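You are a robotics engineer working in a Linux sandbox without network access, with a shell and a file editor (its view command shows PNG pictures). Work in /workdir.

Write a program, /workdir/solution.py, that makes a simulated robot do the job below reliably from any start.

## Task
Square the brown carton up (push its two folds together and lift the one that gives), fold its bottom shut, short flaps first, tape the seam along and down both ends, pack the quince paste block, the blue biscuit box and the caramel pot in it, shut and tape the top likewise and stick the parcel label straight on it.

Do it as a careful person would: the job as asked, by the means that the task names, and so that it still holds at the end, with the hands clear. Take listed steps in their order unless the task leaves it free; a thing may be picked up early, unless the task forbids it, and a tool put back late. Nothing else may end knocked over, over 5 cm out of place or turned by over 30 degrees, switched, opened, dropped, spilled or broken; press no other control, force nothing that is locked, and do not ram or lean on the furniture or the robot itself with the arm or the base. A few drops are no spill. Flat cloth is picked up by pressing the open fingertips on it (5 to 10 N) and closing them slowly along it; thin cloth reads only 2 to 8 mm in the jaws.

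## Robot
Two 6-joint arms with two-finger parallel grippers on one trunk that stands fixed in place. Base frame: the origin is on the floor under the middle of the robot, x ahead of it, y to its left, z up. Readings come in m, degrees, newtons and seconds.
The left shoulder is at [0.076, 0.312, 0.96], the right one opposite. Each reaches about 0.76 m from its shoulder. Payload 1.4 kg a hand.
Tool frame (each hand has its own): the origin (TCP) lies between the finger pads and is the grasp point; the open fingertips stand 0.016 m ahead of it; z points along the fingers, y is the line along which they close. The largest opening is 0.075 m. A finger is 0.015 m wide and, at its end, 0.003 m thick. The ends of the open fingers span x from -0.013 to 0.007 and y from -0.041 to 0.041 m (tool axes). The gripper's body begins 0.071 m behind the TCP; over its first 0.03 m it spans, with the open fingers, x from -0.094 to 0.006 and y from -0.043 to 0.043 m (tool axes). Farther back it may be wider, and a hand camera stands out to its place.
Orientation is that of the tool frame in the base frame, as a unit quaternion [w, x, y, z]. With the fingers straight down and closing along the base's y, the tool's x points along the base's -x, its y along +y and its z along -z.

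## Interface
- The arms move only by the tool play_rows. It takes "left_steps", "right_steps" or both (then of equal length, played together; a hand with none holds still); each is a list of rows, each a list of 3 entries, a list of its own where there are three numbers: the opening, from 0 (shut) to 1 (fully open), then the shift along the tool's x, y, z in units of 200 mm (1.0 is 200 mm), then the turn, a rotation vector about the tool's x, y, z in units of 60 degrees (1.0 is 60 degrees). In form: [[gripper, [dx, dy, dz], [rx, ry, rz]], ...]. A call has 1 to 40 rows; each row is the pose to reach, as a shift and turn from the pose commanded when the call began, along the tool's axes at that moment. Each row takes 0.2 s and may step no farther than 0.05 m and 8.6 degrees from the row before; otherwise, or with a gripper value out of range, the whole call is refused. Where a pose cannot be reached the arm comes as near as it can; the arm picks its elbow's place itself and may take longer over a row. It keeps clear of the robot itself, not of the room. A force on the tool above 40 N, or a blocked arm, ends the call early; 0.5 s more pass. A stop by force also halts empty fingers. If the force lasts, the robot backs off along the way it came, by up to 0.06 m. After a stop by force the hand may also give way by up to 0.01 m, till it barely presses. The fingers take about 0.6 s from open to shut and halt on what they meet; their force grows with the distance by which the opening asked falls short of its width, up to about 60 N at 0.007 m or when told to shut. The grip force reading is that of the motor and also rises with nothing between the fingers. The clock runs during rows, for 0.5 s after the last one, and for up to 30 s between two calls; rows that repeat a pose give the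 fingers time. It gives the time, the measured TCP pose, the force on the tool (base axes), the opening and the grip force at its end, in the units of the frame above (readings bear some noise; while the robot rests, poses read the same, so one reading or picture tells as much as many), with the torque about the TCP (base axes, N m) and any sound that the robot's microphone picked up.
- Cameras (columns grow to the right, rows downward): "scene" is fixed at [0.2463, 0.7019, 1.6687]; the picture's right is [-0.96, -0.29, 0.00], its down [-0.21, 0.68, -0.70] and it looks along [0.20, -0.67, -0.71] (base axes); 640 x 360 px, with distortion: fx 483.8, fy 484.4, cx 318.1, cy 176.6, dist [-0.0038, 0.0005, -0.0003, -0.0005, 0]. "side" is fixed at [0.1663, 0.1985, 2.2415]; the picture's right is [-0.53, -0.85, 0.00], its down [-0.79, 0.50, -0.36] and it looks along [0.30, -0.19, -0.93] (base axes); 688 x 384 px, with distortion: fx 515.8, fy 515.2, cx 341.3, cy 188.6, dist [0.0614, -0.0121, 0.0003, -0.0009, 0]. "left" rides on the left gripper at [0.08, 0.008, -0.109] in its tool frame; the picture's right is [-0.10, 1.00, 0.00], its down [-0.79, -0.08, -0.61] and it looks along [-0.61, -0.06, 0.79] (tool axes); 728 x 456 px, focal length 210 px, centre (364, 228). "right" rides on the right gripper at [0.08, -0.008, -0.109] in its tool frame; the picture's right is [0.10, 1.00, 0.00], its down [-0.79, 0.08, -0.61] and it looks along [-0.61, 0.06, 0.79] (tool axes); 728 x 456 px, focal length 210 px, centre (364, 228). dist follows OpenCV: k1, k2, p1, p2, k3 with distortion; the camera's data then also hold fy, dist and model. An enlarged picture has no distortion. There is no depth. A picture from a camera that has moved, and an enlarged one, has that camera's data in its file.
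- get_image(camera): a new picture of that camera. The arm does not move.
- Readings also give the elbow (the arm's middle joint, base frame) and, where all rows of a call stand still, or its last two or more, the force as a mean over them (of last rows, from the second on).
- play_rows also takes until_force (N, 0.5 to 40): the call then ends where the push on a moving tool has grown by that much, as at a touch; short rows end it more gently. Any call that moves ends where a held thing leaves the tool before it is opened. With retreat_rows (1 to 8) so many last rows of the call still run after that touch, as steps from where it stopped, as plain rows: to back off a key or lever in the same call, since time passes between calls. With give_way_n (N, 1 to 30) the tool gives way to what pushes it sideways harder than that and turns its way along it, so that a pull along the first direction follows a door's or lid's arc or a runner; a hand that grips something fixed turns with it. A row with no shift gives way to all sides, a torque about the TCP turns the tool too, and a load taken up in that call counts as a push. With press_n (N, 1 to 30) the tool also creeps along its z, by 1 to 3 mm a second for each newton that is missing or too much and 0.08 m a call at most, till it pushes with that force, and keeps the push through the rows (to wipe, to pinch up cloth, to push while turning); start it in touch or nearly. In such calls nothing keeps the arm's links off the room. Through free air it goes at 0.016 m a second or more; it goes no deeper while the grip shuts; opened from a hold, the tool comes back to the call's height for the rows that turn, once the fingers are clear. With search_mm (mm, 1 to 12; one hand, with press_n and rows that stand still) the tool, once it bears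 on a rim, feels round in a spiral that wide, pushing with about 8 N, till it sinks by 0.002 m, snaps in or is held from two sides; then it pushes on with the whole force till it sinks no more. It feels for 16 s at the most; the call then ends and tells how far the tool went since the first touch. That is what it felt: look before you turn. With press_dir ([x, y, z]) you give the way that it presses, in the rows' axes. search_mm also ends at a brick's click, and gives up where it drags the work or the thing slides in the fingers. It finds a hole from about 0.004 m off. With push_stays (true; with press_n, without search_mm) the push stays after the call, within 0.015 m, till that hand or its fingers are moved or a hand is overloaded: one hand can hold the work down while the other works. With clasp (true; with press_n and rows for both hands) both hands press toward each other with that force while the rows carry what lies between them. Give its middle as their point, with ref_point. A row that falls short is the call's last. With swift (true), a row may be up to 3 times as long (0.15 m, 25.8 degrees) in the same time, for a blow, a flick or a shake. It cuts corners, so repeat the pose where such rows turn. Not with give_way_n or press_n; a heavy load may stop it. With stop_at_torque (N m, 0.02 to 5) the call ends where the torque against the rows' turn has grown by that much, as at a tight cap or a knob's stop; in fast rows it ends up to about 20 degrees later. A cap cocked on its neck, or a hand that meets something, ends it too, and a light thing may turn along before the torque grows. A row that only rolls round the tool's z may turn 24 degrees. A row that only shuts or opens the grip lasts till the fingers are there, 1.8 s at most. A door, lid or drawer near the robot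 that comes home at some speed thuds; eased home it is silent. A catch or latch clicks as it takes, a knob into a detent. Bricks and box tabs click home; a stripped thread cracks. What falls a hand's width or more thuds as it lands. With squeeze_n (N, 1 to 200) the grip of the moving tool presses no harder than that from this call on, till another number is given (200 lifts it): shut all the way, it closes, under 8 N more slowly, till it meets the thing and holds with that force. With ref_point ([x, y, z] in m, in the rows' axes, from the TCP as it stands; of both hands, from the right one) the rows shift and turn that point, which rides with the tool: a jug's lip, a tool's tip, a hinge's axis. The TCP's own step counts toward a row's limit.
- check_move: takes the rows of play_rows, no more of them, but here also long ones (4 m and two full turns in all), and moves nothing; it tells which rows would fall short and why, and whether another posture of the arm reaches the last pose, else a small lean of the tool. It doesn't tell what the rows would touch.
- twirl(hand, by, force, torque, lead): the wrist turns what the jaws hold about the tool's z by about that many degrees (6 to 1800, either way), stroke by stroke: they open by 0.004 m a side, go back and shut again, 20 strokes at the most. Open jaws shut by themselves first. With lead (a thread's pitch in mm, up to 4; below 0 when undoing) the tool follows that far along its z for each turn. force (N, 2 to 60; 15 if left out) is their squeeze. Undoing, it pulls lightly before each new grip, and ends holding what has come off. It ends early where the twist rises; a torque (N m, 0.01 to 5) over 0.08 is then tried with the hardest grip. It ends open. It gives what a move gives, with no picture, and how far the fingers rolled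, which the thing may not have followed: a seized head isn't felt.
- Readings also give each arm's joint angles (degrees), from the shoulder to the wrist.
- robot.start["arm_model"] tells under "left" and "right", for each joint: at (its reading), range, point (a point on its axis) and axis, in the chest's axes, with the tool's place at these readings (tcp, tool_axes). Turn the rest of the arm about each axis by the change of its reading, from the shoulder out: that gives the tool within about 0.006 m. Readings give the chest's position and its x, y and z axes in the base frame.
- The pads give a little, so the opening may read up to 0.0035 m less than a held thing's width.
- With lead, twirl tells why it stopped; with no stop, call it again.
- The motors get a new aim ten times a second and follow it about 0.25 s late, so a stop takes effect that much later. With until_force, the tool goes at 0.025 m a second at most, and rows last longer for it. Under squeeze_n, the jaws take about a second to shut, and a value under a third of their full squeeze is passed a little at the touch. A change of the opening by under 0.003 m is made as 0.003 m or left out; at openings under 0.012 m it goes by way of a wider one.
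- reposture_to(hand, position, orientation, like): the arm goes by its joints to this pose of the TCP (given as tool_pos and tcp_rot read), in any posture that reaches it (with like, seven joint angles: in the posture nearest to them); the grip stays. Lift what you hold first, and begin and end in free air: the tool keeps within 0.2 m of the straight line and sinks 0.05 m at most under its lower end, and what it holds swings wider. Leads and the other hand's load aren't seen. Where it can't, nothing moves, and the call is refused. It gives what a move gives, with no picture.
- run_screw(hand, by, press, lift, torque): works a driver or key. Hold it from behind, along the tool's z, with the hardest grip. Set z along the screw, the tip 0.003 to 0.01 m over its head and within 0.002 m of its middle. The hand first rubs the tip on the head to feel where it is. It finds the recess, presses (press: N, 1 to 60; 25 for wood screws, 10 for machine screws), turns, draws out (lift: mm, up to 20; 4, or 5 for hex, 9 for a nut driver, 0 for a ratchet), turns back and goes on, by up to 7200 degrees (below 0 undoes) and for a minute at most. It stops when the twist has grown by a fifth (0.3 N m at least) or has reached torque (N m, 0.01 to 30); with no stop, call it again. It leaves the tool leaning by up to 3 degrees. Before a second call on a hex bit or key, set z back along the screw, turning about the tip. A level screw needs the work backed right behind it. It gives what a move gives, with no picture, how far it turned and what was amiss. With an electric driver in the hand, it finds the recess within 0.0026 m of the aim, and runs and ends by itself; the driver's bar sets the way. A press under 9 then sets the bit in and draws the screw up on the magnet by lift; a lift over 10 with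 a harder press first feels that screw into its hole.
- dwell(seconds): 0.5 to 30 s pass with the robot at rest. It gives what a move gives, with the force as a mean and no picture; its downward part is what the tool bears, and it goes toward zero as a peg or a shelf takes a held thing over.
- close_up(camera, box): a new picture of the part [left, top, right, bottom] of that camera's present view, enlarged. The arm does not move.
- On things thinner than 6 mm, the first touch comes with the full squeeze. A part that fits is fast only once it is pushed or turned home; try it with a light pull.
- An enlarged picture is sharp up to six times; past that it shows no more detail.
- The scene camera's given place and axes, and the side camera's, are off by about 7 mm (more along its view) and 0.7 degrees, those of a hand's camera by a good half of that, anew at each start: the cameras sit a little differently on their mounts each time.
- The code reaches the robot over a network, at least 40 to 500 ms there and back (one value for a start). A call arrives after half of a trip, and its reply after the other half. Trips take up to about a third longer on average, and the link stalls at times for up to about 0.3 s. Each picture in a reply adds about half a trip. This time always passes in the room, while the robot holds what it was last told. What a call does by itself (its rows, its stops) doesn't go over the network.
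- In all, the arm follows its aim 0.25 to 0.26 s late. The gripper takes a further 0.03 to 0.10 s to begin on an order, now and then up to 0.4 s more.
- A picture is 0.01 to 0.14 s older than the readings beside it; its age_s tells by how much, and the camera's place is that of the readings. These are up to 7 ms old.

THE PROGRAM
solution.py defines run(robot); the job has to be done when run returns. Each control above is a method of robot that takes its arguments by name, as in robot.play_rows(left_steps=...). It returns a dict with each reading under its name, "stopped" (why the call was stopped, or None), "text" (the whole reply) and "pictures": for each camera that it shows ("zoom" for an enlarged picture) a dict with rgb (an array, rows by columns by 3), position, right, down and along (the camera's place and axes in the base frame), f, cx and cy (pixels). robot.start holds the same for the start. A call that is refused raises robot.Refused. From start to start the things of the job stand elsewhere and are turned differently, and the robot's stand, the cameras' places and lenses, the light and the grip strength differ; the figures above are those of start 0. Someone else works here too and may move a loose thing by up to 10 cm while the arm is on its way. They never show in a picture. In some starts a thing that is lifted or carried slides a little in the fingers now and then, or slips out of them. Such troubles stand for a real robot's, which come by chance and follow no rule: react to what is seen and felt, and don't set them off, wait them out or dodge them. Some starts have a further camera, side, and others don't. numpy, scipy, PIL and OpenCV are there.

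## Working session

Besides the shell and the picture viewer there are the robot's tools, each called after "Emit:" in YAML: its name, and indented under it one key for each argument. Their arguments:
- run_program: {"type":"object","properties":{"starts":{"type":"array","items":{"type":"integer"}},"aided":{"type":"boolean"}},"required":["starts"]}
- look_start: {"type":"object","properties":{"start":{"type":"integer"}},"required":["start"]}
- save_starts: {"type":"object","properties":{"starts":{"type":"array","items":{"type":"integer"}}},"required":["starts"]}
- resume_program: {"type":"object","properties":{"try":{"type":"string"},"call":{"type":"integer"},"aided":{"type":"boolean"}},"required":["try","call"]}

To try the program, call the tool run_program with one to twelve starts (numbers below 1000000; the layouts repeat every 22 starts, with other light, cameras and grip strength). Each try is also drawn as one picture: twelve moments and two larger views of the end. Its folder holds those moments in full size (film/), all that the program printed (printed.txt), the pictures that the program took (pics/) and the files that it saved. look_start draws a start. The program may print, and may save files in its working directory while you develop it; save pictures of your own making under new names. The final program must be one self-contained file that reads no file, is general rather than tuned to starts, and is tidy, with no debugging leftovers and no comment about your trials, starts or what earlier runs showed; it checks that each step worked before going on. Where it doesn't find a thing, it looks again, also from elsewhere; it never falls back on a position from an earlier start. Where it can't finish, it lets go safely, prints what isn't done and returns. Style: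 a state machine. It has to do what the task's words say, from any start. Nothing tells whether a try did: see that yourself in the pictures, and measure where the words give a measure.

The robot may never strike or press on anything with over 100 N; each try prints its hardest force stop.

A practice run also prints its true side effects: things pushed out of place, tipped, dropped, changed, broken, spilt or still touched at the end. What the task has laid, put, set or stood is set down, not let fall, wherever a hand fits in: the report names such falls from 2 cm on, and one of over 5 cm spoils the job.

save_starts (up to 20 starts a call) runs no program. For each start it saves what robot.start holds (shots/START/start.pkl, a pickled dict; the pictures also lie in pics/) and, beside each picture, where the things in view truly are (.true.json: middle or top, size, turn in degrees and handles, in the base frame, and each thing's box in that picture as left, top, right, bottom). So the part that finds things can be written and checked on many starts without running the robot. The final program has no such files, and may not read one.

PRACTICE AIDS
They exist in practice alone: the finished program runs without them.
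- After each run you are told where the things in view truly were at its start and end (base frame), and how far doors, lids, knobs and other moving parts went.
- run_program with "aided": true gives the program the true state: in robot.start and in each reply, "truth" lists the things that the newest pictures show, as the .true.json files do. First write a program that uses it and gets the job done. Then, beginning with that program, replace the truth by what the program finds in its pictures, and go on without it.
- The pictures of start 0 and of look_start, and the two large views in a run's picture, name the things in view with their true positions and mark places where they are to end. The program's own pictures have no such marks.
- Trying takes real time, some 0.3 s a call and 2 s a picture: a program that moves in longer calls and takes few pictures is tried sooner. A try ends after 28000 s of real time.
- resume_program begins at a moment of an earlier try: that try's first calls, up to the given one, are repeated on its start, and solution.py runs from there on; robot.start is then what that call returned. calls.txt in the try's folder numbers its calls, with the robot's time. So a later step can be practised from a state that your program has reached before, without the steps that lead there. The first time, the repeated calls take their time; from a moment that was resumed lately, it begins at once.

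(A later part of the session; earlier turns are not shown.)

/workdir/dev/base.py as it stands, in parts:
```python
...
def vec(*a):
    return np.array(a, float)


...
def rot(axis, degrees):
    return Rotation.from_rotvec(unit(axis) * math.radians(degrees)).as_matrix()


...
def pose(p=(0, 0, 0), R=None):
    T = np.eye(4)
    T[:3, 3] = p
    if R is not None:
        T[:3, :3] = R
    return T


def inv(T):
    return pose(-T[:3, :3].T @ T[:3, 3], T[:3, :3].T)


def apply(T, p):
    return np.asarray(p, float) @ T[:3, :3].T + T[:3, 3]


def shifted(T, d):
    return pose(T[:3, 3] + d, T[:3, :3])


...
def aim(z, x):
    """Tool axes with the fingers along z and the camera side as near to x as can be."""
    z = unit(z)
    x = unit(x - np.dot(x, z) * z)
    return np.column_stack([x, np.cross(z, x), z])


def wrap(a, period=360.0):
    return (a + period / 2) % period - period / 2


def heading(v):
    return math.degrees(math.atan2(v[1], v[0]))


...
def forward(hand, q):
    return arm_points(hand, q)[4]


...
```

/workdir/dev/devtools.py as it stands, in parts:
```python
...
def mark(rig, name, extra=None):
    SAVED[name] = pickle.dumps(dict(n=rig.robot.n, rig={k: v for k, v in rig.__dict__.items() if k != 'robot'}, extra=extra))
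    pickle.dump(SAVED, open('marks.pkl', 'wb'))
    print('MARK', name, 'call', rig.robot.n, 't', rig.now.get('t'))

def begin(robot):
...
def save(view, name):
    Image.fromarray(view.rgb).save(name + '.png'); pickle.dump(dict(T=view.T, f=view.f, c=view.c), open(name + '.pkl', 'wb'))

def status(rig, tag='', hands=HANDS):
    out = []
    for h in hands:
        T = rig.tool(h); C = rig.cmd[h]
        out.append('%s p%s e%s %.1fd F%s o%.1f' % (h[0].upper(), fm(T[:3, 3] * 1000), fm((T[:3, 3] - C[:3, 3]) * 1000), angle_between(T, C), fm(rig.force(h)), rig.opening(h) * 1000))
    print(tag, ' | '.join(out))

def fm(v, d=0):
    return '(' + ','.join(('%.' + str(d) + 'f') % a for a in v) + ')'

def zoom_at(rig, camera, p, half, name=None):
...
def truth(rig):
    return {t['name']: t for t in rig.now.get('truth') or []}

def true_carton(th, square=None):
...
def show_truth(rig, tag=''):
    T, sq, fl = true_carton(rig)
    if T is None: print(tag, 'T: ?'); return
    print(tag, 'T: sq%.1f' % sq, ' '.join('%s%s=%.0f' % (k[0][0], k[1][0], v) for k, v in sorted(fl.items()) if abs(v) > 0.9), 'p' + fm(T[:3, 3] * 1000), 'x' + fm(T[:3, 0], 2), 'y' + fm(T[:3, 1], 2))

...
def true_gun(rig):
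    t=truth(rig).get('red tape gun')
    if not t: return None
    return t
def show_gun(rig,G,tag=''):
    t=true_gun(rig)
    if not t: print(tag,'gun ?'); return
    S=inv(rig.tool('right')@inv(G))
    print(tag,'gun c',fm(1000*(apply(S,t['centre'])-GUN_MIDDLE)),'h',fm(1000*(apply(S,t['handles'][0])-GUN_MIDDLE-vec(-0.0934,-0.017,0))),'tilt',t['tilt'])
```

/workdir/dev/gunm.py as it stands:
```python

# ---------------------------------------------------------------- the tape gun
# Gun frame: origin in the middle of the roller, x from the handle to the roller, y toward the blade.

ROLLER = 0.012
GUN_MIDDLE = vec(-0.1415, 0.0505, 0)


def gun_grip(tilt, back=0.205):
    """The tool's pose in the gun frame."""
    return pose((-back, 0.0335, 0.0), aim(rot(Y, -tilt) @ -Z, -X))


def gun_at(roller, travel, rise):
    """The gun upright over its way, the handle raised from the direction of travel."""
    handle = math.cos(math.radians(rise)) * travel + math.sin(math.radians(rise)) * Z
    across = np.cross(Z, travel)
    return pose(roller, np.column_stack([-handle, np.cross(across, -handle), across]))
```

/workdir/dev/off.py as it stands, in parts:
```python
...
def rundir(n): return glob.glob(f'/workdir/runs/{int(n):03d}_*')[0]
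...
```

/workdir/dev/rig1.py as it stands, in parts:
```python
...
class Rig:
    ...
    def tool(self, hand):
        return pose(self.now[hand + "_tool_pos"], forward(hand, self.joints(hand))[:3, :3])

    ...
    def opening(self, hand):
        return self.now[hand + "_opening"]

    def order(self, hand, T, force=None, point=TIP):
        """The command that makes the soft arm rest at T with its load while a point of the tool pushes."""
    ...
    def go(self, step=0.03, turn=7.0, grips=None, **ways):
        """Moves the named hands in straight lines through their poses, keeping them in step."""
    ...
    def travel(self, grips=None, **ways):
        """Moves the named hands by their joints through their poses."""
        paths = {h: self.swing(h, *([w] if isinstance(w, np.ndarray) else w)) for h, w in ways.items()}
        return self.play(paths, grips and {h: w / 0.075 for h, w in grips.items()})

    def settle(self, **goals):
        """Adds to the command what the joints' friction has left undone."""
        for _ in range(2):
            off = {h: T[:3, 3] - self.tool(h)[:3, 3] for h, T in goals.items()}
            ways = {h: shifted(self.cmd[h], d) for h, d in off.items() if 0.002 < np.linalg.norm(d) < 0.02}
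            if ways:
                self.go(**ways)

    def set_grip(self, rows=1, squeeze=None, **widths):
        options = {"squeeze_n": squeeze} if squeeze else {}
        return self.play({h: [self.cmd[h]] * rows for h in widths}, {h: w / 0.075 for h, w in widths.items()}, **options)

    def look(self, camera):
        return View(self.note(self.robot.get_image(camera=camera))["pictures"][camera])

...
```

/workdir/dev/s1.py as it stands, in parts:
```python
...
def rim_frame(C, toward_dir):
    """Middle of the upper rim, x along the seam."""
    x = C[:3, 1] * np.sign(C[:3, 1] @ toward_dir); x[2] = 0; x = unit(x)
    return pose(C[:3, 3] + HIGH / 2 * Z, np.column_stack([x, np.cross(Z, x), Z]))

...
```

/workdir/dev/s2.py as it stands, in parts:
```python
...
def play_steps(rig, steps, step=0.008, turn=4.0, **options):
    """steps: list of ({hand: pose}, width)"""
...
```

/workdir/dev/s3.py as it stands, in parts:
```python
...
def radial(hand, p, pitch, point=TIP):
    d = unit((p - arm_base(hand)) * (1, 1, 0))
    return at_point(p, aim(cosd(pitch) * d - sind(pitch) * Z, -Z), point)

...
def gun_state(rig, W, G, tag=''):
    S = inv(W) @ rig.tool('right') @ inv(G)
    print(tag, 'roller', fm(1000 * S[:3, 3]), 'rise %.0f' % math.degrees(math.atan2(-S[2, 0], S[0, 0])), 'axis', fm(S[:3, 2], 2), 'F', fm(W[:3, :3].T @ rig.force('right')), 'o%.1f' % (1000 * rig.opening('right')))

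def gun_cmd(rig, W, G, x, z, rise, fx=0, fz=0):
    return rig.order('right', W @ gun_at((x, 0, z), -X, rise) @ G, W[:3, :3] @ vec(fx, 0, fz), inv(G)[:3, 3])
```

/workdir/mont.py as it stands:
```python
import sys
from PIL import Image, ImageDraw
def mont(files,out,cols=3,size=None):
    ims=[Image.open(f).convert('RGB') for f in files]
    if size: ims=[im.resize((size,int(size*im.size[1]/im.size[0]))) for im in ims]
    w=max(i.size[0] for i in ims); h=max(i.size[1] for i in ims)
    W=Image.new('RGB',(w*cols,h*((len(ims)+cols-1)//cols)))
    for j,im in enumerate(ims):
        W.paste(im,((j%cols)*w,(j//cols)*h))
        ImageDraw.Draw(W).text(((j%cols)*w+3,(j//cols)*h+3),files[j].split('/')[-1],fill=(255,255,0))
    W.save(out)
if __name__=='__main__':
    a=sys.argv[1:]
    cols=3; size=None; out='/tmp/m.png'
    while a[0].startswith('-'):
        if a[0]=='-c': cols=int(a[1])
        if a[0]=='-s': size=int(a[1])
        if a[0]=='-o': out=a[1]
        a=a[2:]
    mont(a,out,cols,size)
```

```bash
cd /workdir && python3 mont.py -c 3 -s 600 runs/015_start13/{a,b,c,d,e2,e4,e6,f,g}.png; cat runs/015_start13/printed.txt | tail -30
```

```text
MARK lift call 9 t 12.9
up R p(495,-172,1028) e(-1,-2,-26) 6.3d F(-3,2,-5) o21.8
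 gun c (-1,-0,4) h (-1,2,5) tilt 88
MARK up call 12 t 17.1
(0.57, 0.77) R p(498,-172,959) e(2,-2,-6) 2.6d F(0,-1,0) o21.8
  roller (567,-180,763)
(0.57, 0.755) R p(499,-171,955) e(3,-1,6) 1.3d F(0,0,2) o21.8
  roller (576,-174,762)
(0.57, 0.74) R p(501,-170,951) e(4,-1,17) 3.8d F(-1,-1,2) o21.8
  roller (587,-168,762)
 gun c (-3,0,1) h (-3,2,3) tilt 92
[]
(0.55, 0.74) R p(483,-170,947) e(6,-0,13) 6.3d F(2,-1,2) o21.8
  roller (577,-167,762)
(0.52, 0.74) R p(453,-170,947) e(7,0,13) 6.3d F(2,-0,2) o21.8
  roller (547,-166,762)
 gun c (-3,1,1) h (-3,3,3) tilt 92
[]
(0.48, 0.74) R p(414,-168,947) e(8,2,13) 6.8d F(3,-2,2) o21.8
  roller (510,-164,762)
(0.44, 0.74) R p(374,-170,946) e(8,0,11) 7.0d F(3,0,2) o21.8
  roller (470,-165,762)
 gun c (-3,2,-0) h (-3,3,2) tilt 93
[]
MARK drawn call 22 t 29.1
80 R p(440,-170,968) e(3,-1,15) 4.5d F(-3,1,3) o21.8
100 R p(507,-169,952) e(-2,1,11) 4.4d F(-5,1,2) o21.8
   [call 25 play_rows] right hand out of reach, approached as far as the arm can: row 2 (row 2: joint 4 at its end (1 is at the shoulder); short by 0.019 m and 5.0 degrees)
110 R p(525,-170,944) e(0,0,0) 0.0d F(1,1,2) o21.8
lifted R p(483,-171,961) e(-6,-1,-35) 5.1d F(7,-1,-4) o21.8
```

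View /tmp/m.png

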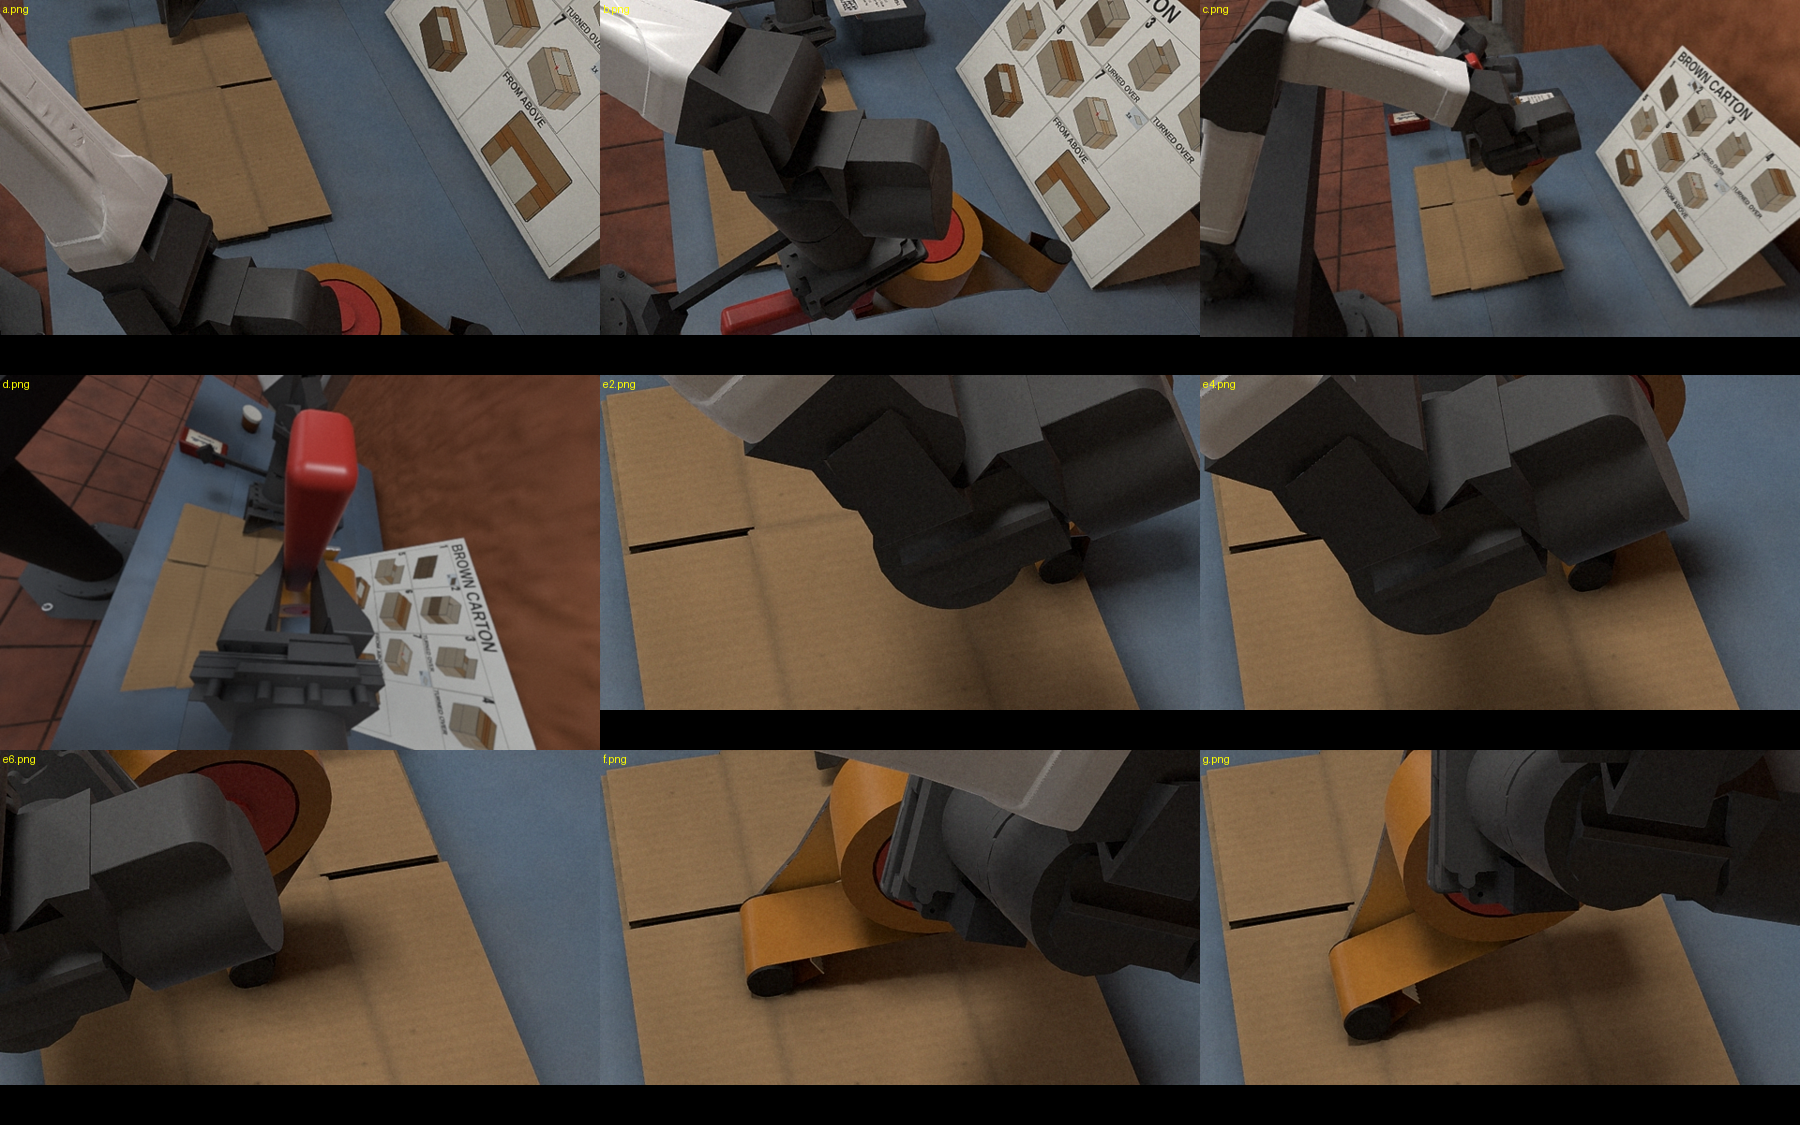

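```bash
cd /workdir && cat > /tmp/t1.py <<'E'
__file__='/workdir/dev/off.py'
exec(open('/workdir/dev/off.py').read())
import io
class U(pickle.Unpickler):
    def find_class(s,mod,name):
        try: return super().find_class(mod,name)
        except Exception: return type(name,(),{})
exec(open('/workdir/dev/gunm.py').read())
M=pickle.load(open(rundir(31)+'/marks.pkl','rb'))
for m in M:
    st=U(io.BytesIO(M[m])).load(); now=st['rig']['now']; W,G=st['extra']
    q=np.delete(now['right_joint angles'],2); T=pose(now['right_tool_pos'],forward('right',q)[:3,:3])
    S=T@inv(G)
    for t in now['truth']:
        if 'gun' in t['name']: print(m,t, apply(inv(S),t['centre'])-GUN_MIDDLE,apply(inv(S),t['handles'][0])-GUN_MIDDLE-vec(-0.0934,-0.017,0))
E
python3 /tmp/t1.py; python3 mont.py -c 2 -s 800 runs/031_start13/film/0[2-5]*.png
```

```text
gun {'name': 'red tape gun', 'centre': [0.494, -0.345, 1.092], 'size': [0.307, 0.125, 0.058], 'yaw': -11.0, 'tilt': 91, 'foot_top_z': [0.935, 1.248], 'handles': [[0.42, -0.33, 1.149]]} [-0.0128  0.0015 -0.0253] [-0.0124  0.0031 -0.0171]
held {'name': 'red tape gun', 'centre': [0.493, -0.345, 1.092], 'size': [0.307, 0.125, 0.058], 'yaw': -11.0, 'tilt': 91, 'foot_top_z': [0.935, 1.248], 'handles': [[0.419, -0.33, 1.15]]} [-0.0136  0.0017 -0.0261] [-0.0138  0.0036 -0.0177]
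wall {'name': 'red tape gun', 'centre': [0.621, -0.232, 1.032], 'size': [0.307, 0.125, 0.058], 'yaw': 2.0, 'tilt': 94, 'foot_top_z': [0.868, 1.195], 'handles': [[0.587, -0.228, 1.12]]} [-0.0112  0.0056 -0.0236] [-0.01    0.0037 -0.0156]
top {'name': 'red tape gun', 'centre': [0.531, -0.201, 1.074], 'size': [0.307, 0.125, 0.058], 'yaw': 10.0, 'tilt': 95, 'foot_top_z': [0.911, 1.237], 'handles': [[0.498, -0.199, 1.163]]} [-0.014   0.0022 -0.0252] [-0.0139  0.0035 -0.0171]
```

View /tmp/m.png

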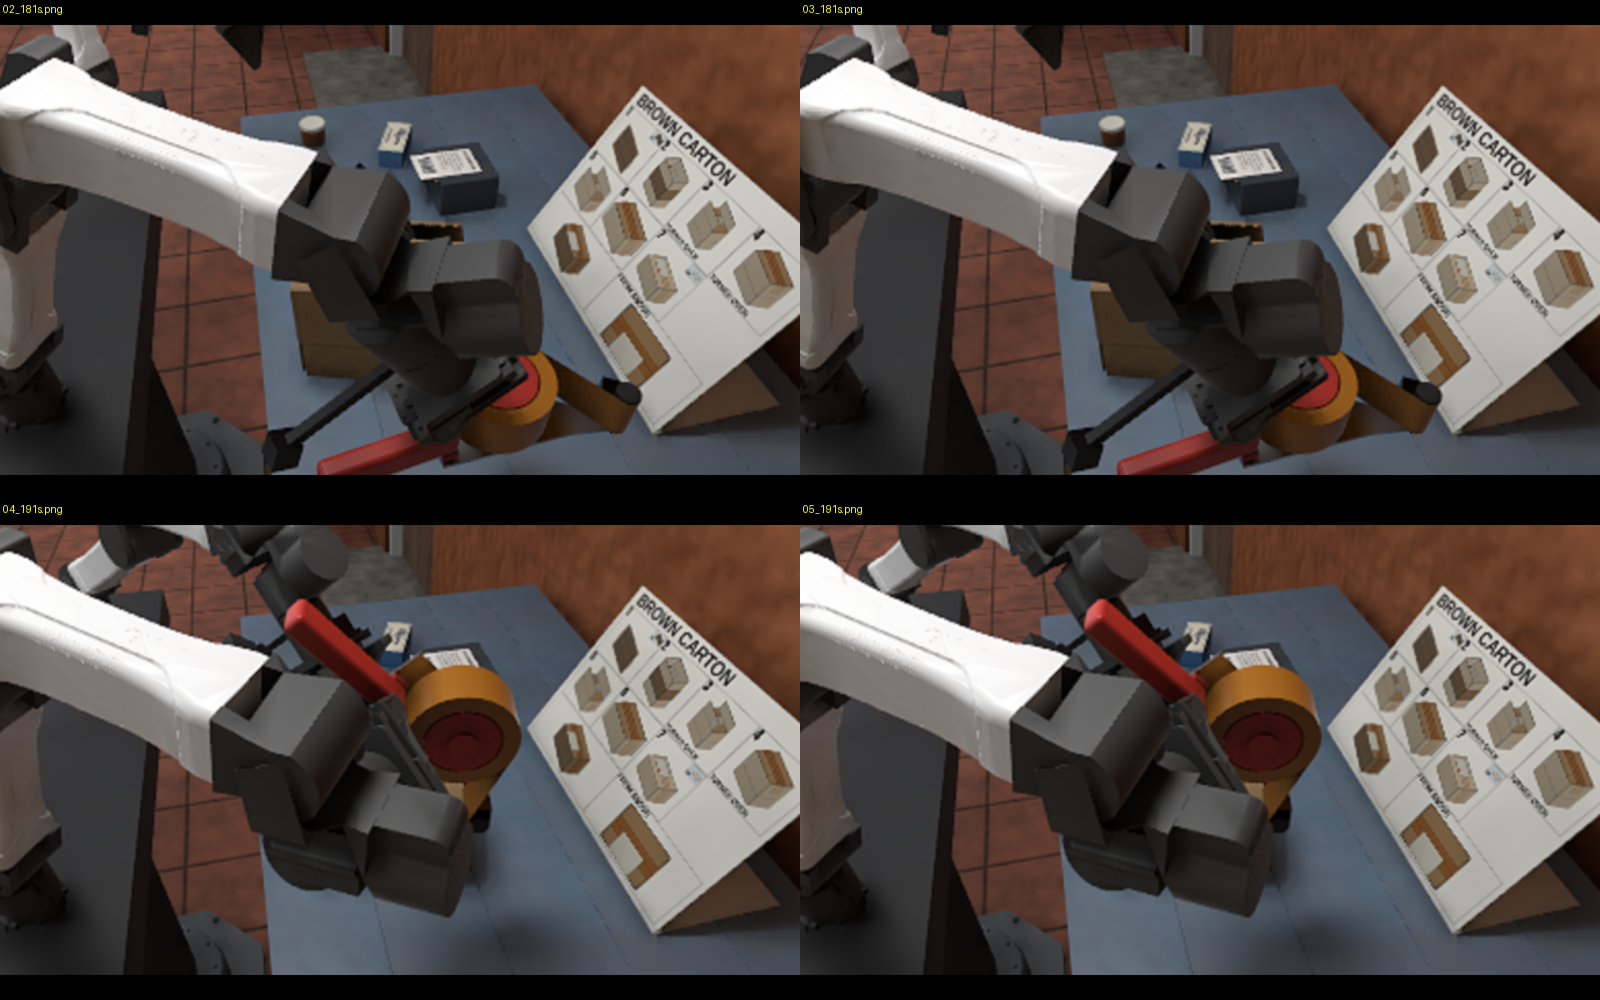

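```bash
cd /workdir/dev && cat >> devtools.py <<'E'
def true_grip(rig, G):
    """tool pose in the true gun frame, from truth (keeps the reading's twist about the handle line)"""
    t = true_gun(rig); T = rig.tool('right'); S0 = T @ inv(G)
    def res(x):
        S = S0 @ pose(x[:3], Rotation.from_rotvec(x[3:]).as_matrix())
        return np.r_[apply(S, GUN_MIDDLE) - t['centre'], apply(S, GUN_MIDDLE + vec(-0.0934, -0.017, 0)) - t['handles'][0],
                     0.001 * (math.degrees(math.acos(S[2, 2])) - t['tilt']), 0.001 * wrap(heading(S[:3, 0]) - t['yaw']) * math.hypot(S[0, 0], S[1, 0]), 0.02 * x[3]]
    x = least_squares(res, np.zeros(6)).x
    true_grip.x = x
    return inv(S0 @ pose(x[:3], Rotation.from_rotvec(x[3:]).as_matrix())) @ T
E
cat > e19.py <<'E'
#parts base.py cam.py model.py gunm.py rig1.py s1.py s2.py s3.py
def run(robot):
    rig,_=begin(robot)
    C,sq,fl=true_carton(rig); W=rim_frame(C,X)
    rig.travel(left=pose((0.35,0.1,1.05),aim(-Z+0.5*X,-X)), right=pose((0.4,-0.42,1.03),aim(-Z+0.5*X,-X)))
    rig.look('side'); t=true_gun(rig); print(t)
    S=pose(t['centre'],rot(Z,t['yaw']))@pose(-GUN_MIDDLE)
    G = gun_grip(28, 0.2); P = S @ G
    def chk(tag): rig.look('side'); show_gun(rig,G,tag+' F%.0f o%.1f'%(rig.now['right_gripper_force'],rig.opening('right')*1000))
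    rig.travel(right=[shifted(P @ pose(-0.08 * Z), 0.08 * Z), P @ pose(-0.06 * Z)], grips={'right': 0.055})
    rig.go(step=0.015, right=P); rig.settle(right=P); chk('at'); save(rig.look('right'),'h0')
    rig.set_grip(right=0, rows=2, squeeze=200); chk('grip')
    rig.load['right'] = (4.5 * Z, apply(inv(G), (-0.115, 0.05, 0)))
    rig.go(step=0.02, right=rig.order('right', shifted(P, 0.03 * Z)), carrying=True); chk('30'); save(rig.look('right'),'h1')
    rig.go(step=0.02, right=rig.order('right', shifted(P, 0.2 * Z)), carrying=True); chk('200')
    rig.travel(right=shifted(gun_cmd(rig,W,G,0.12,0.02,50),-0.15*W[:3,1])); chk('hover'); save(rig.look('right'),'h2')
    G=true_grip(rig,G); print(fm(true_grip.x*1000))
    gun_state(rig,W,G,'hover')
    corner = vec(0.006, 0, 0.016)
    def at(z, force=0): return rig.order('left', radial('left', apply(W, (-0.04, 0, z)), 52, corner), -force * Z, corner)
    rig.travel(left=[shifted(at(0.06), 0.05 * Z), at(0.06)], grips={'left': 0.066}); rig.settle(left=at(0.06))
    play_steps(rig, [({'left': at(z, f)}, w) for z, f, w in ((0.036, 0, 0.066), (0.03, 6, 0.066), (0.02, 11, 0.062), (0.008, 15, 0.056), (0.001, 18, 0.05))])
    rig.look('side'); show_truth(rig)
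    C,sq,fl=true_carton(rig); W=rim_frame(C,X)
    assert min(fl['front','bottom'],fl['back','bottom'])>85
    rig.go(step=0.02,right=[gun_cmd(rig,W,G,0.15,0.03,64),gun_cmd(rig,W,G,0.14,-0.035,80)])
    rig.look('side'); G=true_grip(rig,G); print(fm(true_grip.x*1000)); gun_state(rig,W,G,'down')
    mark(rig,'down',(W,G))
    def shot(n): 
        zoom_at(rig,'scene',apply(W,(0.06,0,0)),0.09,n); gun_state(rig,W,true_grip(rig,G),n); print([(n,t) for n,t in truth(rig).items() if 'tape' in n and 'gun' not in n])
    rig.go(step=0.008,right=[gun_cmd(rig,W,G,0.1205,-0.035,82),gun_cmd(rig,W,G,0.1205,-0.035,82,-8)]); shot('a'); save(rig.look('left'),'l0'); save(rig.look('right'),'r0')
    mark(rig,'wall',(W,G))
    rig.go(step=0.005,right=[gun_cmd(rig,W,G,0.1205,-0.015,82,-6,0)]); shot('b')
    rig.go(step=0.005,right=[gun_cmd(rig,W,G,0.1205,0.0,80,-3,0)]); shot('c')
    rig.go(step=0.005,right=[gun_cmd(rig,W,G,0.117,0.010,78,-2,0),gun_cmd(rig,W,G,0.1085,0.014,75,-1,-3),gun_cmd(rig,W,G,0.07,0.014,70,-2,-8)]); shot('d'); show_truth(rig)
    mark(rig,'top',(W,G))
E
python3 mk.py e19.py 29 long
```

```text
try 029_start13 call 75
```

Emit:
resume_program:
  try: "029_start13"
  call: 75
  aided: true

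```text
start 13: the program ran to its end; ended at 216 s after 35 calls; force stops 0; side effects: gal carton front bottom is still touched; gal gun is still touched; picture: runs/032_start13/film.png
truly, at the start (base frame, m): brown carton middle [0.475, -0.08, 0.742], turned -90.0 degrees; quince paste block middle [0.361, 0.182, 0.758], turned -178.0 degrees; brown carton inside top [0.43, -0.08, 0.813], turned -90.0 degrees; blue biscuit box middle [0.61, 0.275, 0.761], turned -114.0 degrees; caramel pot middle [0.45, 0.358, 0.764], turned 125.0 degrees; parcel label middle [0.665, 0.11, 0.815], turned -90.0 degrees; brown carton front bottom flap middle [0.389, -0.08, 0.742], turned to 0.0 degrees (shut 90.0, open 0.0); brown carton left bottom flap middle [0.393, -0.045, 0.748], turned to 0.0 degrees (shut 90.0, open 0.0); brown carton back bottom flap middle [0.389, -0.22, 0.751], turned to 0.0 degrees (shut 90.0, open 0.0); brown carton right bottom flap middle [0.393, -0.255, 0.744], turned to -0.0 degrees (shut 90.0, open 0.0); brown carton left wall middle [0.475, -0.045, 0.748], turned to 2.0 degrees (shut 90.0, open 0.0); brown carton back wall middle [0.475, -0.22, 0.751], turned to 178.0 degrees (shut 90.0, open 0.0); brown carton right wall middle [0.475, -0.255, 0.744], turned to 2.0 degrees (shut 90.0, open 0.0); brown carton left top flap middle [0.557, -0.045, 0.748], turned to 0.0 degrees (shut 90.0, open 0.0); brown carton front top flap middle [0.561, -0.08, 0.742], turned to 0.0 degrees (shut 90.0, open 0.0); brown carton back top flap middle [0.561, -0.22, 0.751], turned to 0.0 degrees (shut 90.0, open 0.0)
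truly, at the end (base frame, m): brown carton middle [0.499, -0.139, 0.861], turned 161.0 degrees; quince paste block middle [0.361, 0.182, 0.758], turned -178.0 degrees; brown carton inside top [0.477, -0.207, 0.906], turned 161.0 degrees; blue biscuit box middle [0.61, 0.275, 0.761], turned -114.0 degrees; caramel pot middle [0.45, 0.358, 0.764], turned 125.0 degrees; parcel label middle [0.665, 0.11, 0.815], turned -90.0 degrees; brown carton right bottom flap middle [0.413, -0.184, 0.908], turned to 90.0 degrees (shut 90.0, open 0.0); brown carton front bottom flap middle [0.488, -0.173, 0.912], turned to 90.3 degrees (shut 90.0, open 0.0); brown carton back bottom flap middle [0.471, -0.243, 0.912], turned to 90.1 degrees (shut 90.0, open 0.0); red tape gun middle [0.534, -0.23, 1.076], turned -18.0 degrees; brown carton right wall middle [0.378, -0.174, 0.861], turned to 92.5 degrees (shut 90.0, open 0.0); brown carton back wall middle [0.46, -0.277, 0.861], turned to 87.5 degrees (shut 90.0, open 0.0); brown carton left bottom flap middle [0.547, -0.232, 0.908], turned to 90.0 degrees (shut 90.0, open 0.0); brown carton right top flap middle [0.378, -0.174, 0.779], turned to -0.0 degrees (shut 90.0, open 0.0); brown carton left wall middle [0.581, -0.242, 0.861], turned to 92.5 degrees (shut 90.0, open 0.0); brown carton front top flap middle [0.5, -0.139, 0.775], turned to -0.2 degrees (shut 90.0, open 0.0)
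truly, parts that move: brown carton front bottom flap turns from 90 (shut) to 0 (open) degrees: 0 at the start, 0 to 90.3 on the way, 90.3 at the end; brown carton left bottom flap turns from 90 (shut) to 0 (open) degrees: 0 at the start, 0 to 90 on the way, 90 at the end; brown carton back bottom flap turns from 90 (shut) to 0 (open) degrees: 0 at the start, 0 to 90.1 on the way, 90.1 at the end; brown carton right bottom flap turns from 90 (shut) to 0 (open) degrees: -0 at the start, -0 to 90 on the way, 90 at the end; brown carton left wall turns from 90 (shut) to 0 (open) degrees: 2 at the start, 2 to 92.5 on the way, 92.5 at the end; brown carton back wall turns from 90 (shut) to 0 (open) degrees: 178 at the start, 87.5 to 178 on the way, 87.5 at the end; brown carton right wall turns from 90 (shut) to 0 (open) degrees: 2 at the start, 2 to 92.5 on the way, 92.5 at the end; brown carton left top flap turns from 90 (shut) to 0 (open) degrees: 0 at the start, 0 to 0 on the way, -0 at the end
{'name': 'red tape gun', 'centre': [0.514, -0.466, 0.769], 'size': [0.307, 0.125, 0.058], 'yaw': 9.0, 'tilt': 0, 'foot_top_z': [0.74, 0.798], 'handles': [[0.424, -0.499, 0.769]]}
at F0 o54.7 gun c (-1,-0,0) h (-2,-1,-0) tilt 0
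grip F55 o21.8 gun c (-2,-1,-0) h (-3,2,-1) tilt 1
30 F55 o21.8 gun c (-2,0,-1) h (-3,3,-2) tilt 2
200 F55 o21.8 gun c (-2,-1,-2) h (-2,2,-2) tilt 2
hover F55 o21.8 gun c (-2,1,4) h (-3,3,6) tilt 91
(-4,-2,-1,27,27,-24)
hover roller (125,-150,35) rise 49 axis (0.03,-1.00,-0.01) F (1,-1,-5) o21.8
 T: sq92.5 bb=89 fb=90 lb=90 rb=90 p(477,-207,861) x(-0.00,-0.00,-1.00) y(0.95,-0.32,-0.00)
(-0,-3,-2,9,-3,-14)
down roller (138,2,-30) rise 80 axis (-0.00,-1.00,0.00) F (-5,-0,-4) o21.8
MARK down call 99 t 202.6
   [call 100 play_rows] heard: rip
a roller (125,1,-31) rise 80 axis (0.01,-1.00,0.00) F (4,-0,-5) o21.8
[]
MARK wall call 104 t 204.8
   [call 105 play_rows] heard: rip
b roller (123,1,-9) rise 81 axis (0.00,-1.00,-0.00) F (-4,-1,-7) o21.8
[]
c roller (118,0,6) rise 80 axis (0.01,-1.00,-0.00) F (6,0,-2) o21.8
[]
   [call 109 play_rows] heard: rip, rip
d roller (57,-3,14) rise 72 axis (0.00,-1.00,-0.00) F (3,-0,5) o21.8
[]
 T: sq92.5 bb=90 fb=90 lb=90 rb=90 p(477,-207,861) x(-0.00,0.00,-1.00) y(0.95,-0.32,-0.00)
MARK top call 110 t 215.3
```

```bash
cd /workdir && python3 mont.py -c 3 -s 600 runs/032_start13/{a,b,c,d,l0,r0,h0,h1,h2}.png
```

```text
(no output)
```

View /tmp/m.png

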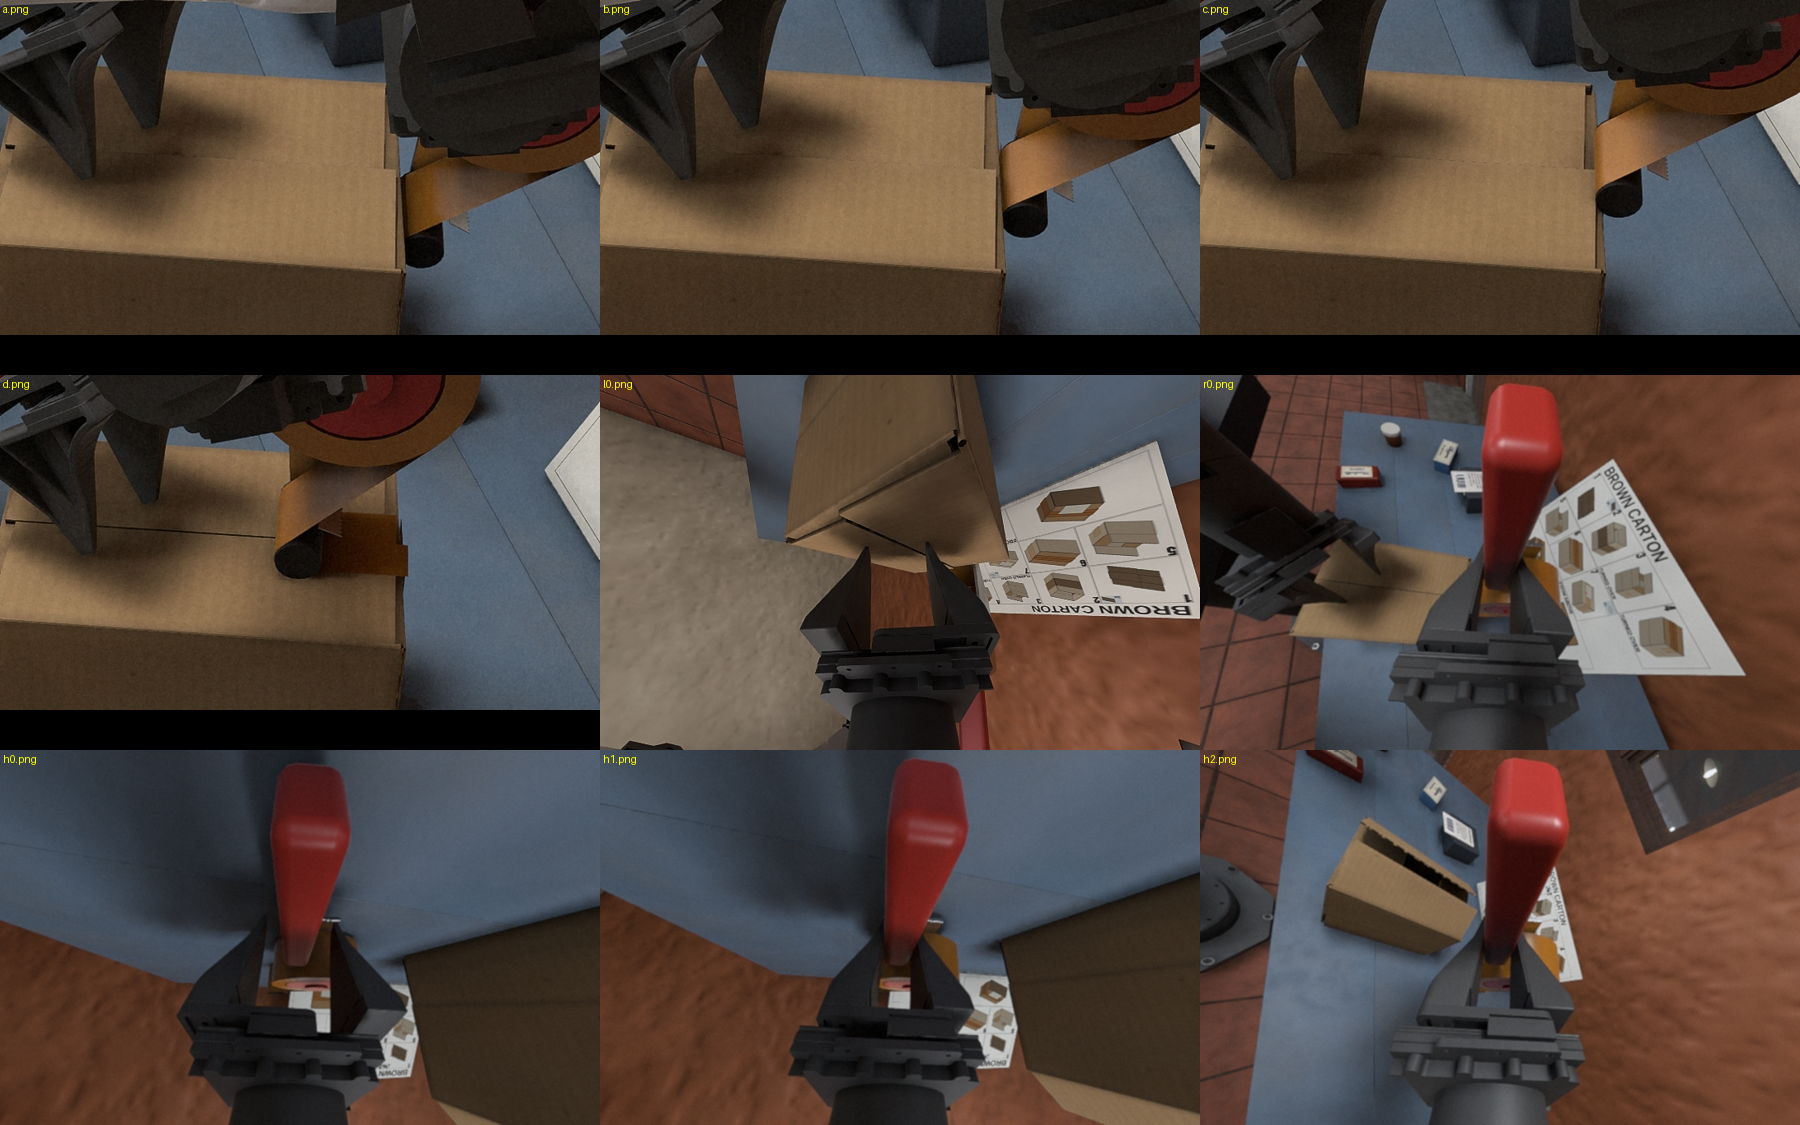

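```bash
cd /workdir/dev
cat > e20.py <<'E'
#parts base.py cam.py model.py gunm.py rig1.py s1.py s2.py s3.py
def run(robot):
    rig,(W,G)=begin(robot)
    def shot(n,x=0): 
        zoom_at(rig,'scene',apply(W,(x,0,0)),0.11,n); gun_state(rig,W,true_grip(rig,G),n); show_truth(rig)
    corner = vec(0.006, 0, 0.016)
    def at(x,y,z, force=0): return rig.order('left', radial('left', apply(W, (x, y, z)), 52, corner), -force * Z, corner)
    rig.go(step=0.008,right=gun_cmd(rig,W,G,0.03,0.014,66,-2,-10)); shot('a')
    rig.go(step=0.015,left=[at(-0.04,0,0.002,5),at(-0.04,0.01,0.03),at(-0.02,0.062,0.03)]); shot('b')
    rig.go(step=0.01,left=[at(0.0,0.058,0.015),at(0.0,0.058,0.002,18)],grips={'left':0}); status(rig,'anchor',['left'])
    rig.go(step=0.008,right=[gun_cmd(rig,W,G,-0.04,0.014,55,-2,-10),gun_cmd(rig,W,G,-0.085,0.014,46,-2,-8)]); shot('c',-0.05)
    mark(rig,'edge',(W,G))
    rig.go(step=0.005,right=[gun_cmd(rig,W,G,-0.105,0.014,45,-2,-3),gun_cmd(rig,W,G,-0.115,0.009,45,-1,-2),gun_cmd(rig,W,G,-0.118,-0.005,45,1,-2)]); shot('d',-0.08)
    rig.go(step=0.005,right=[gun_cmd(rig,W,G,-0.118,-0.02,45,4,-2),gun_cmd(rig,W,G,-0.118,-0.05,45,5,-2)]); shot('e',-0.08)
    mark(rig,'low',(W,G))
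    for r in (55,65,75):
        rig.go(step=0.005,turn=3,right=gun_cmd(rig,W,G,-0.118,-0.05,r,4,-2)); shot('f%d'%r,-0.08)
    mark(rig,'cut',(W,G))
E
python3 mk.py e20.py 32 top
```

```text
try 032_start13 call 110
```

Emit:
resume_program:
  try: "032_start13"
  call: 110
  aided: true

```text
start 13: the program ran to its end; ended at 231 s after 17 calls; force stops 0; side effects: gal carton front bottom is still touched; gal gun is still touched; picture: runs/033_start13/film.png
truly, at the start (base frame, m): brown carton middle [0.475, -0.08, 0.742], turned -90.0 degrees; quince paste block middle [0.361, 0.182, 0.758], turned -178.0 degrees; brown carton inside top [0.43, -0.08, 0.813], turned -90.0 degrees; blue biscuit box middle [0.61, 0.275, 0.761], turned -114.0 degrees; caramel pot middle [0.45, 0.358, 0.764], turned 125.0 degrees; parcel label middle [0.665, 0.11, 0.815], turned -90.0 degrees; brown carton front bottom flap middle [0.389, -0.08, 0.742], turned to 0.0 degrees (shut 90.0, open 0.0); brown carton left bottom flap middle [0.393, -0.045, 0.748], turned to 0.0 degrees (shut 90.0, open 0.0); brown carton back bottom flap middle [0.389, -0.22, 0.751], turned to 0.0 degrees (shut 90.0, open 0.0); brown carton right bottom flap middle [0.393, -0.255, 0.744], turned to -0.0 degrees (shut 90.0, open 0.0); brown carton left wall middle [0.475, -0.045, 0.748], turned to 2.0 degrees (shut 90.0, open 0.0); brown carton back wall middle [0.475, -0.22, 0.751], turned to 178.0 degrees (shut 90.0, open 0.0); brown carton right wall middle [0.475, -0.255, 0.744], turned to 2.0 degrees (shut 90.0, open 0.0); brown carton left top flap middle [0.557, -0.045, 0.748], turned to 0.0 degrees (shut 90.0, open 0.0); brown carton front top flap middle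 [0.561, -0.08, 0.742], turned to 0.0 degrees (shut 90.0, open 0.0); brown carton back top flap middle [0.561, -0.22, 0.751], turned to 0.0 degrees (shut 90.0, open 0.0)
truly, at the end (base frame, m): brown carton middle [0.498, -0.144, 0.861], turned 161.0 degrees; quince paste block middle [0.361, 0.182, 0.758], turned -178.0 degrees; brown carton inside top [0.475, -0.212, 0.906], turned 161.0 degrees; blue biscuit box middle [0.61, 0.275, 0.761], turned -114.0 degrees; caramel pot middle [0.45, 0.358, 0.764], turned 125.0 degrees; parcel label middle [0.665, 0.11, 0.815], turned -90.0 degrees; brown carton right bottom flap middle [0.411, -0.189, 0.908], turned to 90.0 degrees (shut 90.0, open 0.0); brown carton front bottom flap middle [0.486, -0.178, 0.912], turned to 90.4 degrees (shut 90.0, open 0.0); brown carton back bottom flap middle [0.469, -0.248, 0.912], turned to 90.3 degrees (shut 90.0, open 0.0); red tape gun middle [0.487, -0.246, 1.076], turned -34.0 degrees; brown carton right wall middle [0.376, -0.179, 0.861], turned to 92.5 degrees (shut 90.0, open 0.0); brown carton back wall middle [0.458, -0.282, 0.861], turned to 87.5 degrees (shut 90.0, open 0.0); brown carton left bottom flap middle [0.545, -0.237, 0.908], turned to 90.0 degrees (shut 90.0, open 0.0); brown carton right top flap middle [0.377, -0.179, 0.779], turned to -0.0 degrees (shut 90.0, open 0.0); brown carton left wall middle [0.579, -0.247, 0.861], turned to 92.5 degrees (shut 90.0, open 0.0); brown carton front top flap middle [0.499, -0.141, 0.775], turned to -4.1 degrees (shut 90.0, open 0.0)
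truly, parts that move: brown carton front bottom flap turns from 90 (shut) to 0 (open) degrees: 0 at the start, 0 to 90.4 on the way, 90.4 at the end; brown carton left bottom flap turns from 90 (shut) to 0 (open) degrees: 0 at the start, 0 to 90 on the way, 90 at the end; brown carton back bottom flap turns from 90 (shut) to 0 (open) degrees: 0 at the start, 0 to 90.4 on the way, 90.3 at the end; brown carton right bottom flap turns from 90 (shut) to 0 (open) degrees: -0 at the start, -0 to 90 on the way, 90 at the end; brown carton left wall turns from 90 (shut) to 0 (open) degrees: 2 at the start, 2 to 92.5 on the way, 92.5 at the end; brown carton back wall turns from 90 (shut) to 0 (open) degrees: 178 at the start, 87.5 to 178 on the way, 87.5 at the end; brown carton right wall turns from 90 (shut) to 0 (open) degrees: 2 at the start, 2 to 92.5 on the way, 92.5 at the end; brown carton left top flap turns from 90 (shut) to 0 (open) degrees: 0 at the start, 0 to 0 on the way, -0 at the end
es) | the left forearm leant on something, up to 7 N | heard: snap, rip
anchor L p(431,-178,925) e(0,0,0) 0.0d F(-3,5,13) o18.4
   [call 116 play_rows] right hand out of reach, approached as far as the arm can: row 1 (row 1: the arm would meet the other arm; short by 0.007 m and 1.0 degrees) | the left forearm leant on something, up to 8 N
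c roller (46,-13,13) rise 65 axis (-0.05,-1.00,0.00) F (4,-1,8) o21.9
 T: sq92.4 bb=90 fb=90 ft=-3 lb=90 rb=90 p(476,-210,861) x(0.00,0.00,-1.00) y(0.95,-0.32,-0.00)
MARK edge call 117 t 222.6
   [call 118 play_rows] right hand out of reach, approached as far as the arm can: row 11 (row 11: the arm would meet the other arm; short by 0.004 m and 0.0 degrees) | the left forearm leant on something, up to 22 N
d roller (40,-42,15) rise 64 axis (-0.20,-0.98,0.03) F (18,-2,9) o21.8
 T: sq92.5 bb=90 fb=90 ft=-4 lb=90 rb=90 p(475,-212,861) x(0.00,0.00,-1.00) y(0.95,-0.32,0.00)
   [call 120 play_rows] right hand out of reach, approached as far as the arm can: row 1 (row 1: the arm would meet the other arm; short by 0.006 m and 1.0 degrees) | the left forearm leant on something, up to 19 N
e roller (40,-42,15) rise 64 axis (-0.20,-0.98,0.03) F (17,-0,7) o21.8
 T: sq92.5 bb=90 fb=90 ft=-4 lb=90 rb=90 p(475,-212,861) x(0.00,0.00,-1.00) y(0.95,-0.32,0.00)
MARK low call 121 t 227.1
   [call 122 play_rows] right hand out of reach, approached as far as the arm can: row 1 (row 1: the arm would meet the other arm; short by 0.004 m and 1.0 degrees) | the left forearm leant on something, up to 19 N
f55 roller (40,-42,15) rise 64 axis (-0.20,-0.98,0.03) F (18,-2,8) o21.8
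 T: sq92.5 bb=90 fb=90 ft=-4 lb=90 rb=90 p(475,-212,861) x(0.00,0.00,-1.00) y(0.95,-0.32,0.00)
   [call 124 play_rows] right hand out of reach, approached as far as the arm can: row 1 (row 1: the arm would meet the other arm; short by 0.005 m and 1.0 degrees) | the left forearm leant on something, up to 19 N
f65 roller (40,-42,15) rise 64 axis (-0.20,-0.98,0.03) F (17,-1,8) o21.8
 T: sq92.5 bb=90 fb=90 ft=-4 lb=90 rb=90 p(475,-212,861) x(0.00,0.00,-1.00) y(0.95,-0.32,0.00)
   [call 126 play_rows] right hand out of reach, approached as far as the arm can: row 1 (row 1: the arm would meet the other arm; short by 0.004 m and 1.0 degrees) | the left forearm leant on something, up to 19 N
f75 roller (40,-42,15) rise 64 axis (-0.20,-0.98,0.03) F (17,-2,8) o21.8
 T: sq92.5 bb=90 fb=90 ft=-4 lb=90 rb=90 p(475,-212,861) x(0.00,0.00,-1.00) y(0.95,-0.32,0.00)
MARK cut call 127 t 230.9
```

```bash
cd /workdir && head -12 runs/033_start13/printed.txt | cut -c1-330; python3 mont.py -c 2 -s 700 runs/033_start13/{a,b,c}.png runs/033_start13/film/05*.png
```

```text
   [call 111 play_rows] the left forearm leant on something, up to 6 N
a roller (53,-14,13) rise 63 axis (-0.05,-1.00,0.02) F (4,-2,5) o21.9
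 T: sq92.4 bb=90 fb=90 lb=90 rb=90 p(477,-207,861) x(-0.00,0.00,-1.00) y(0.95,-0.32,-0.00)
   [call 113 play_rows] left hand out of reach, approached as far as the arm can: row 2 (row 2: the arm would meet the other arm; short by 0.012 m and 2.0 degrees) | the left forearm leant on something, up to 7 N
b roller (52,-14,13) rise 63 axis (-0.05,-1.00,0.02) F (5,-1,5) o21.9
 T: sq92.4 bb=90 fb=90 lb=90 rb=90 p(477,-207,861) x(-0.00,0.00,-1.00) y(0.95,-0.32,-0.00)
   [call 115 play_rows] left hand out of reach, approached as far as the arm can: row 1 (row 1: the arm would meet the other arm; short by 0.005 m and 0.0 degrees) | the left forearm leant on something, up to 7 N | heard: snap, rip
anchor L p(431,-178,925) e(0,0,0) 0.0d F(-3,5,13) o18.4
   [call 116 play_rows] right hand out of reach, approached as far as the arm can: row 1 (row 1: the arm would meet the other arm; short by 0.007 m and 1.0 degrees) | the left forearm leant on something, up to 8 N
c roller (46,-13,13) rise 65 axis (-0.05,-1.00,0.00) F (4,-1,8) o21.9
 T: sq92.4 bb=90 fb=90 ft=-3 lb=90 rb=90 p(476,-210,861) x(0.00,0.00,-1.00) y(0.95,-0.32,-0.00)
MARK edge call 117 t 222.6
```

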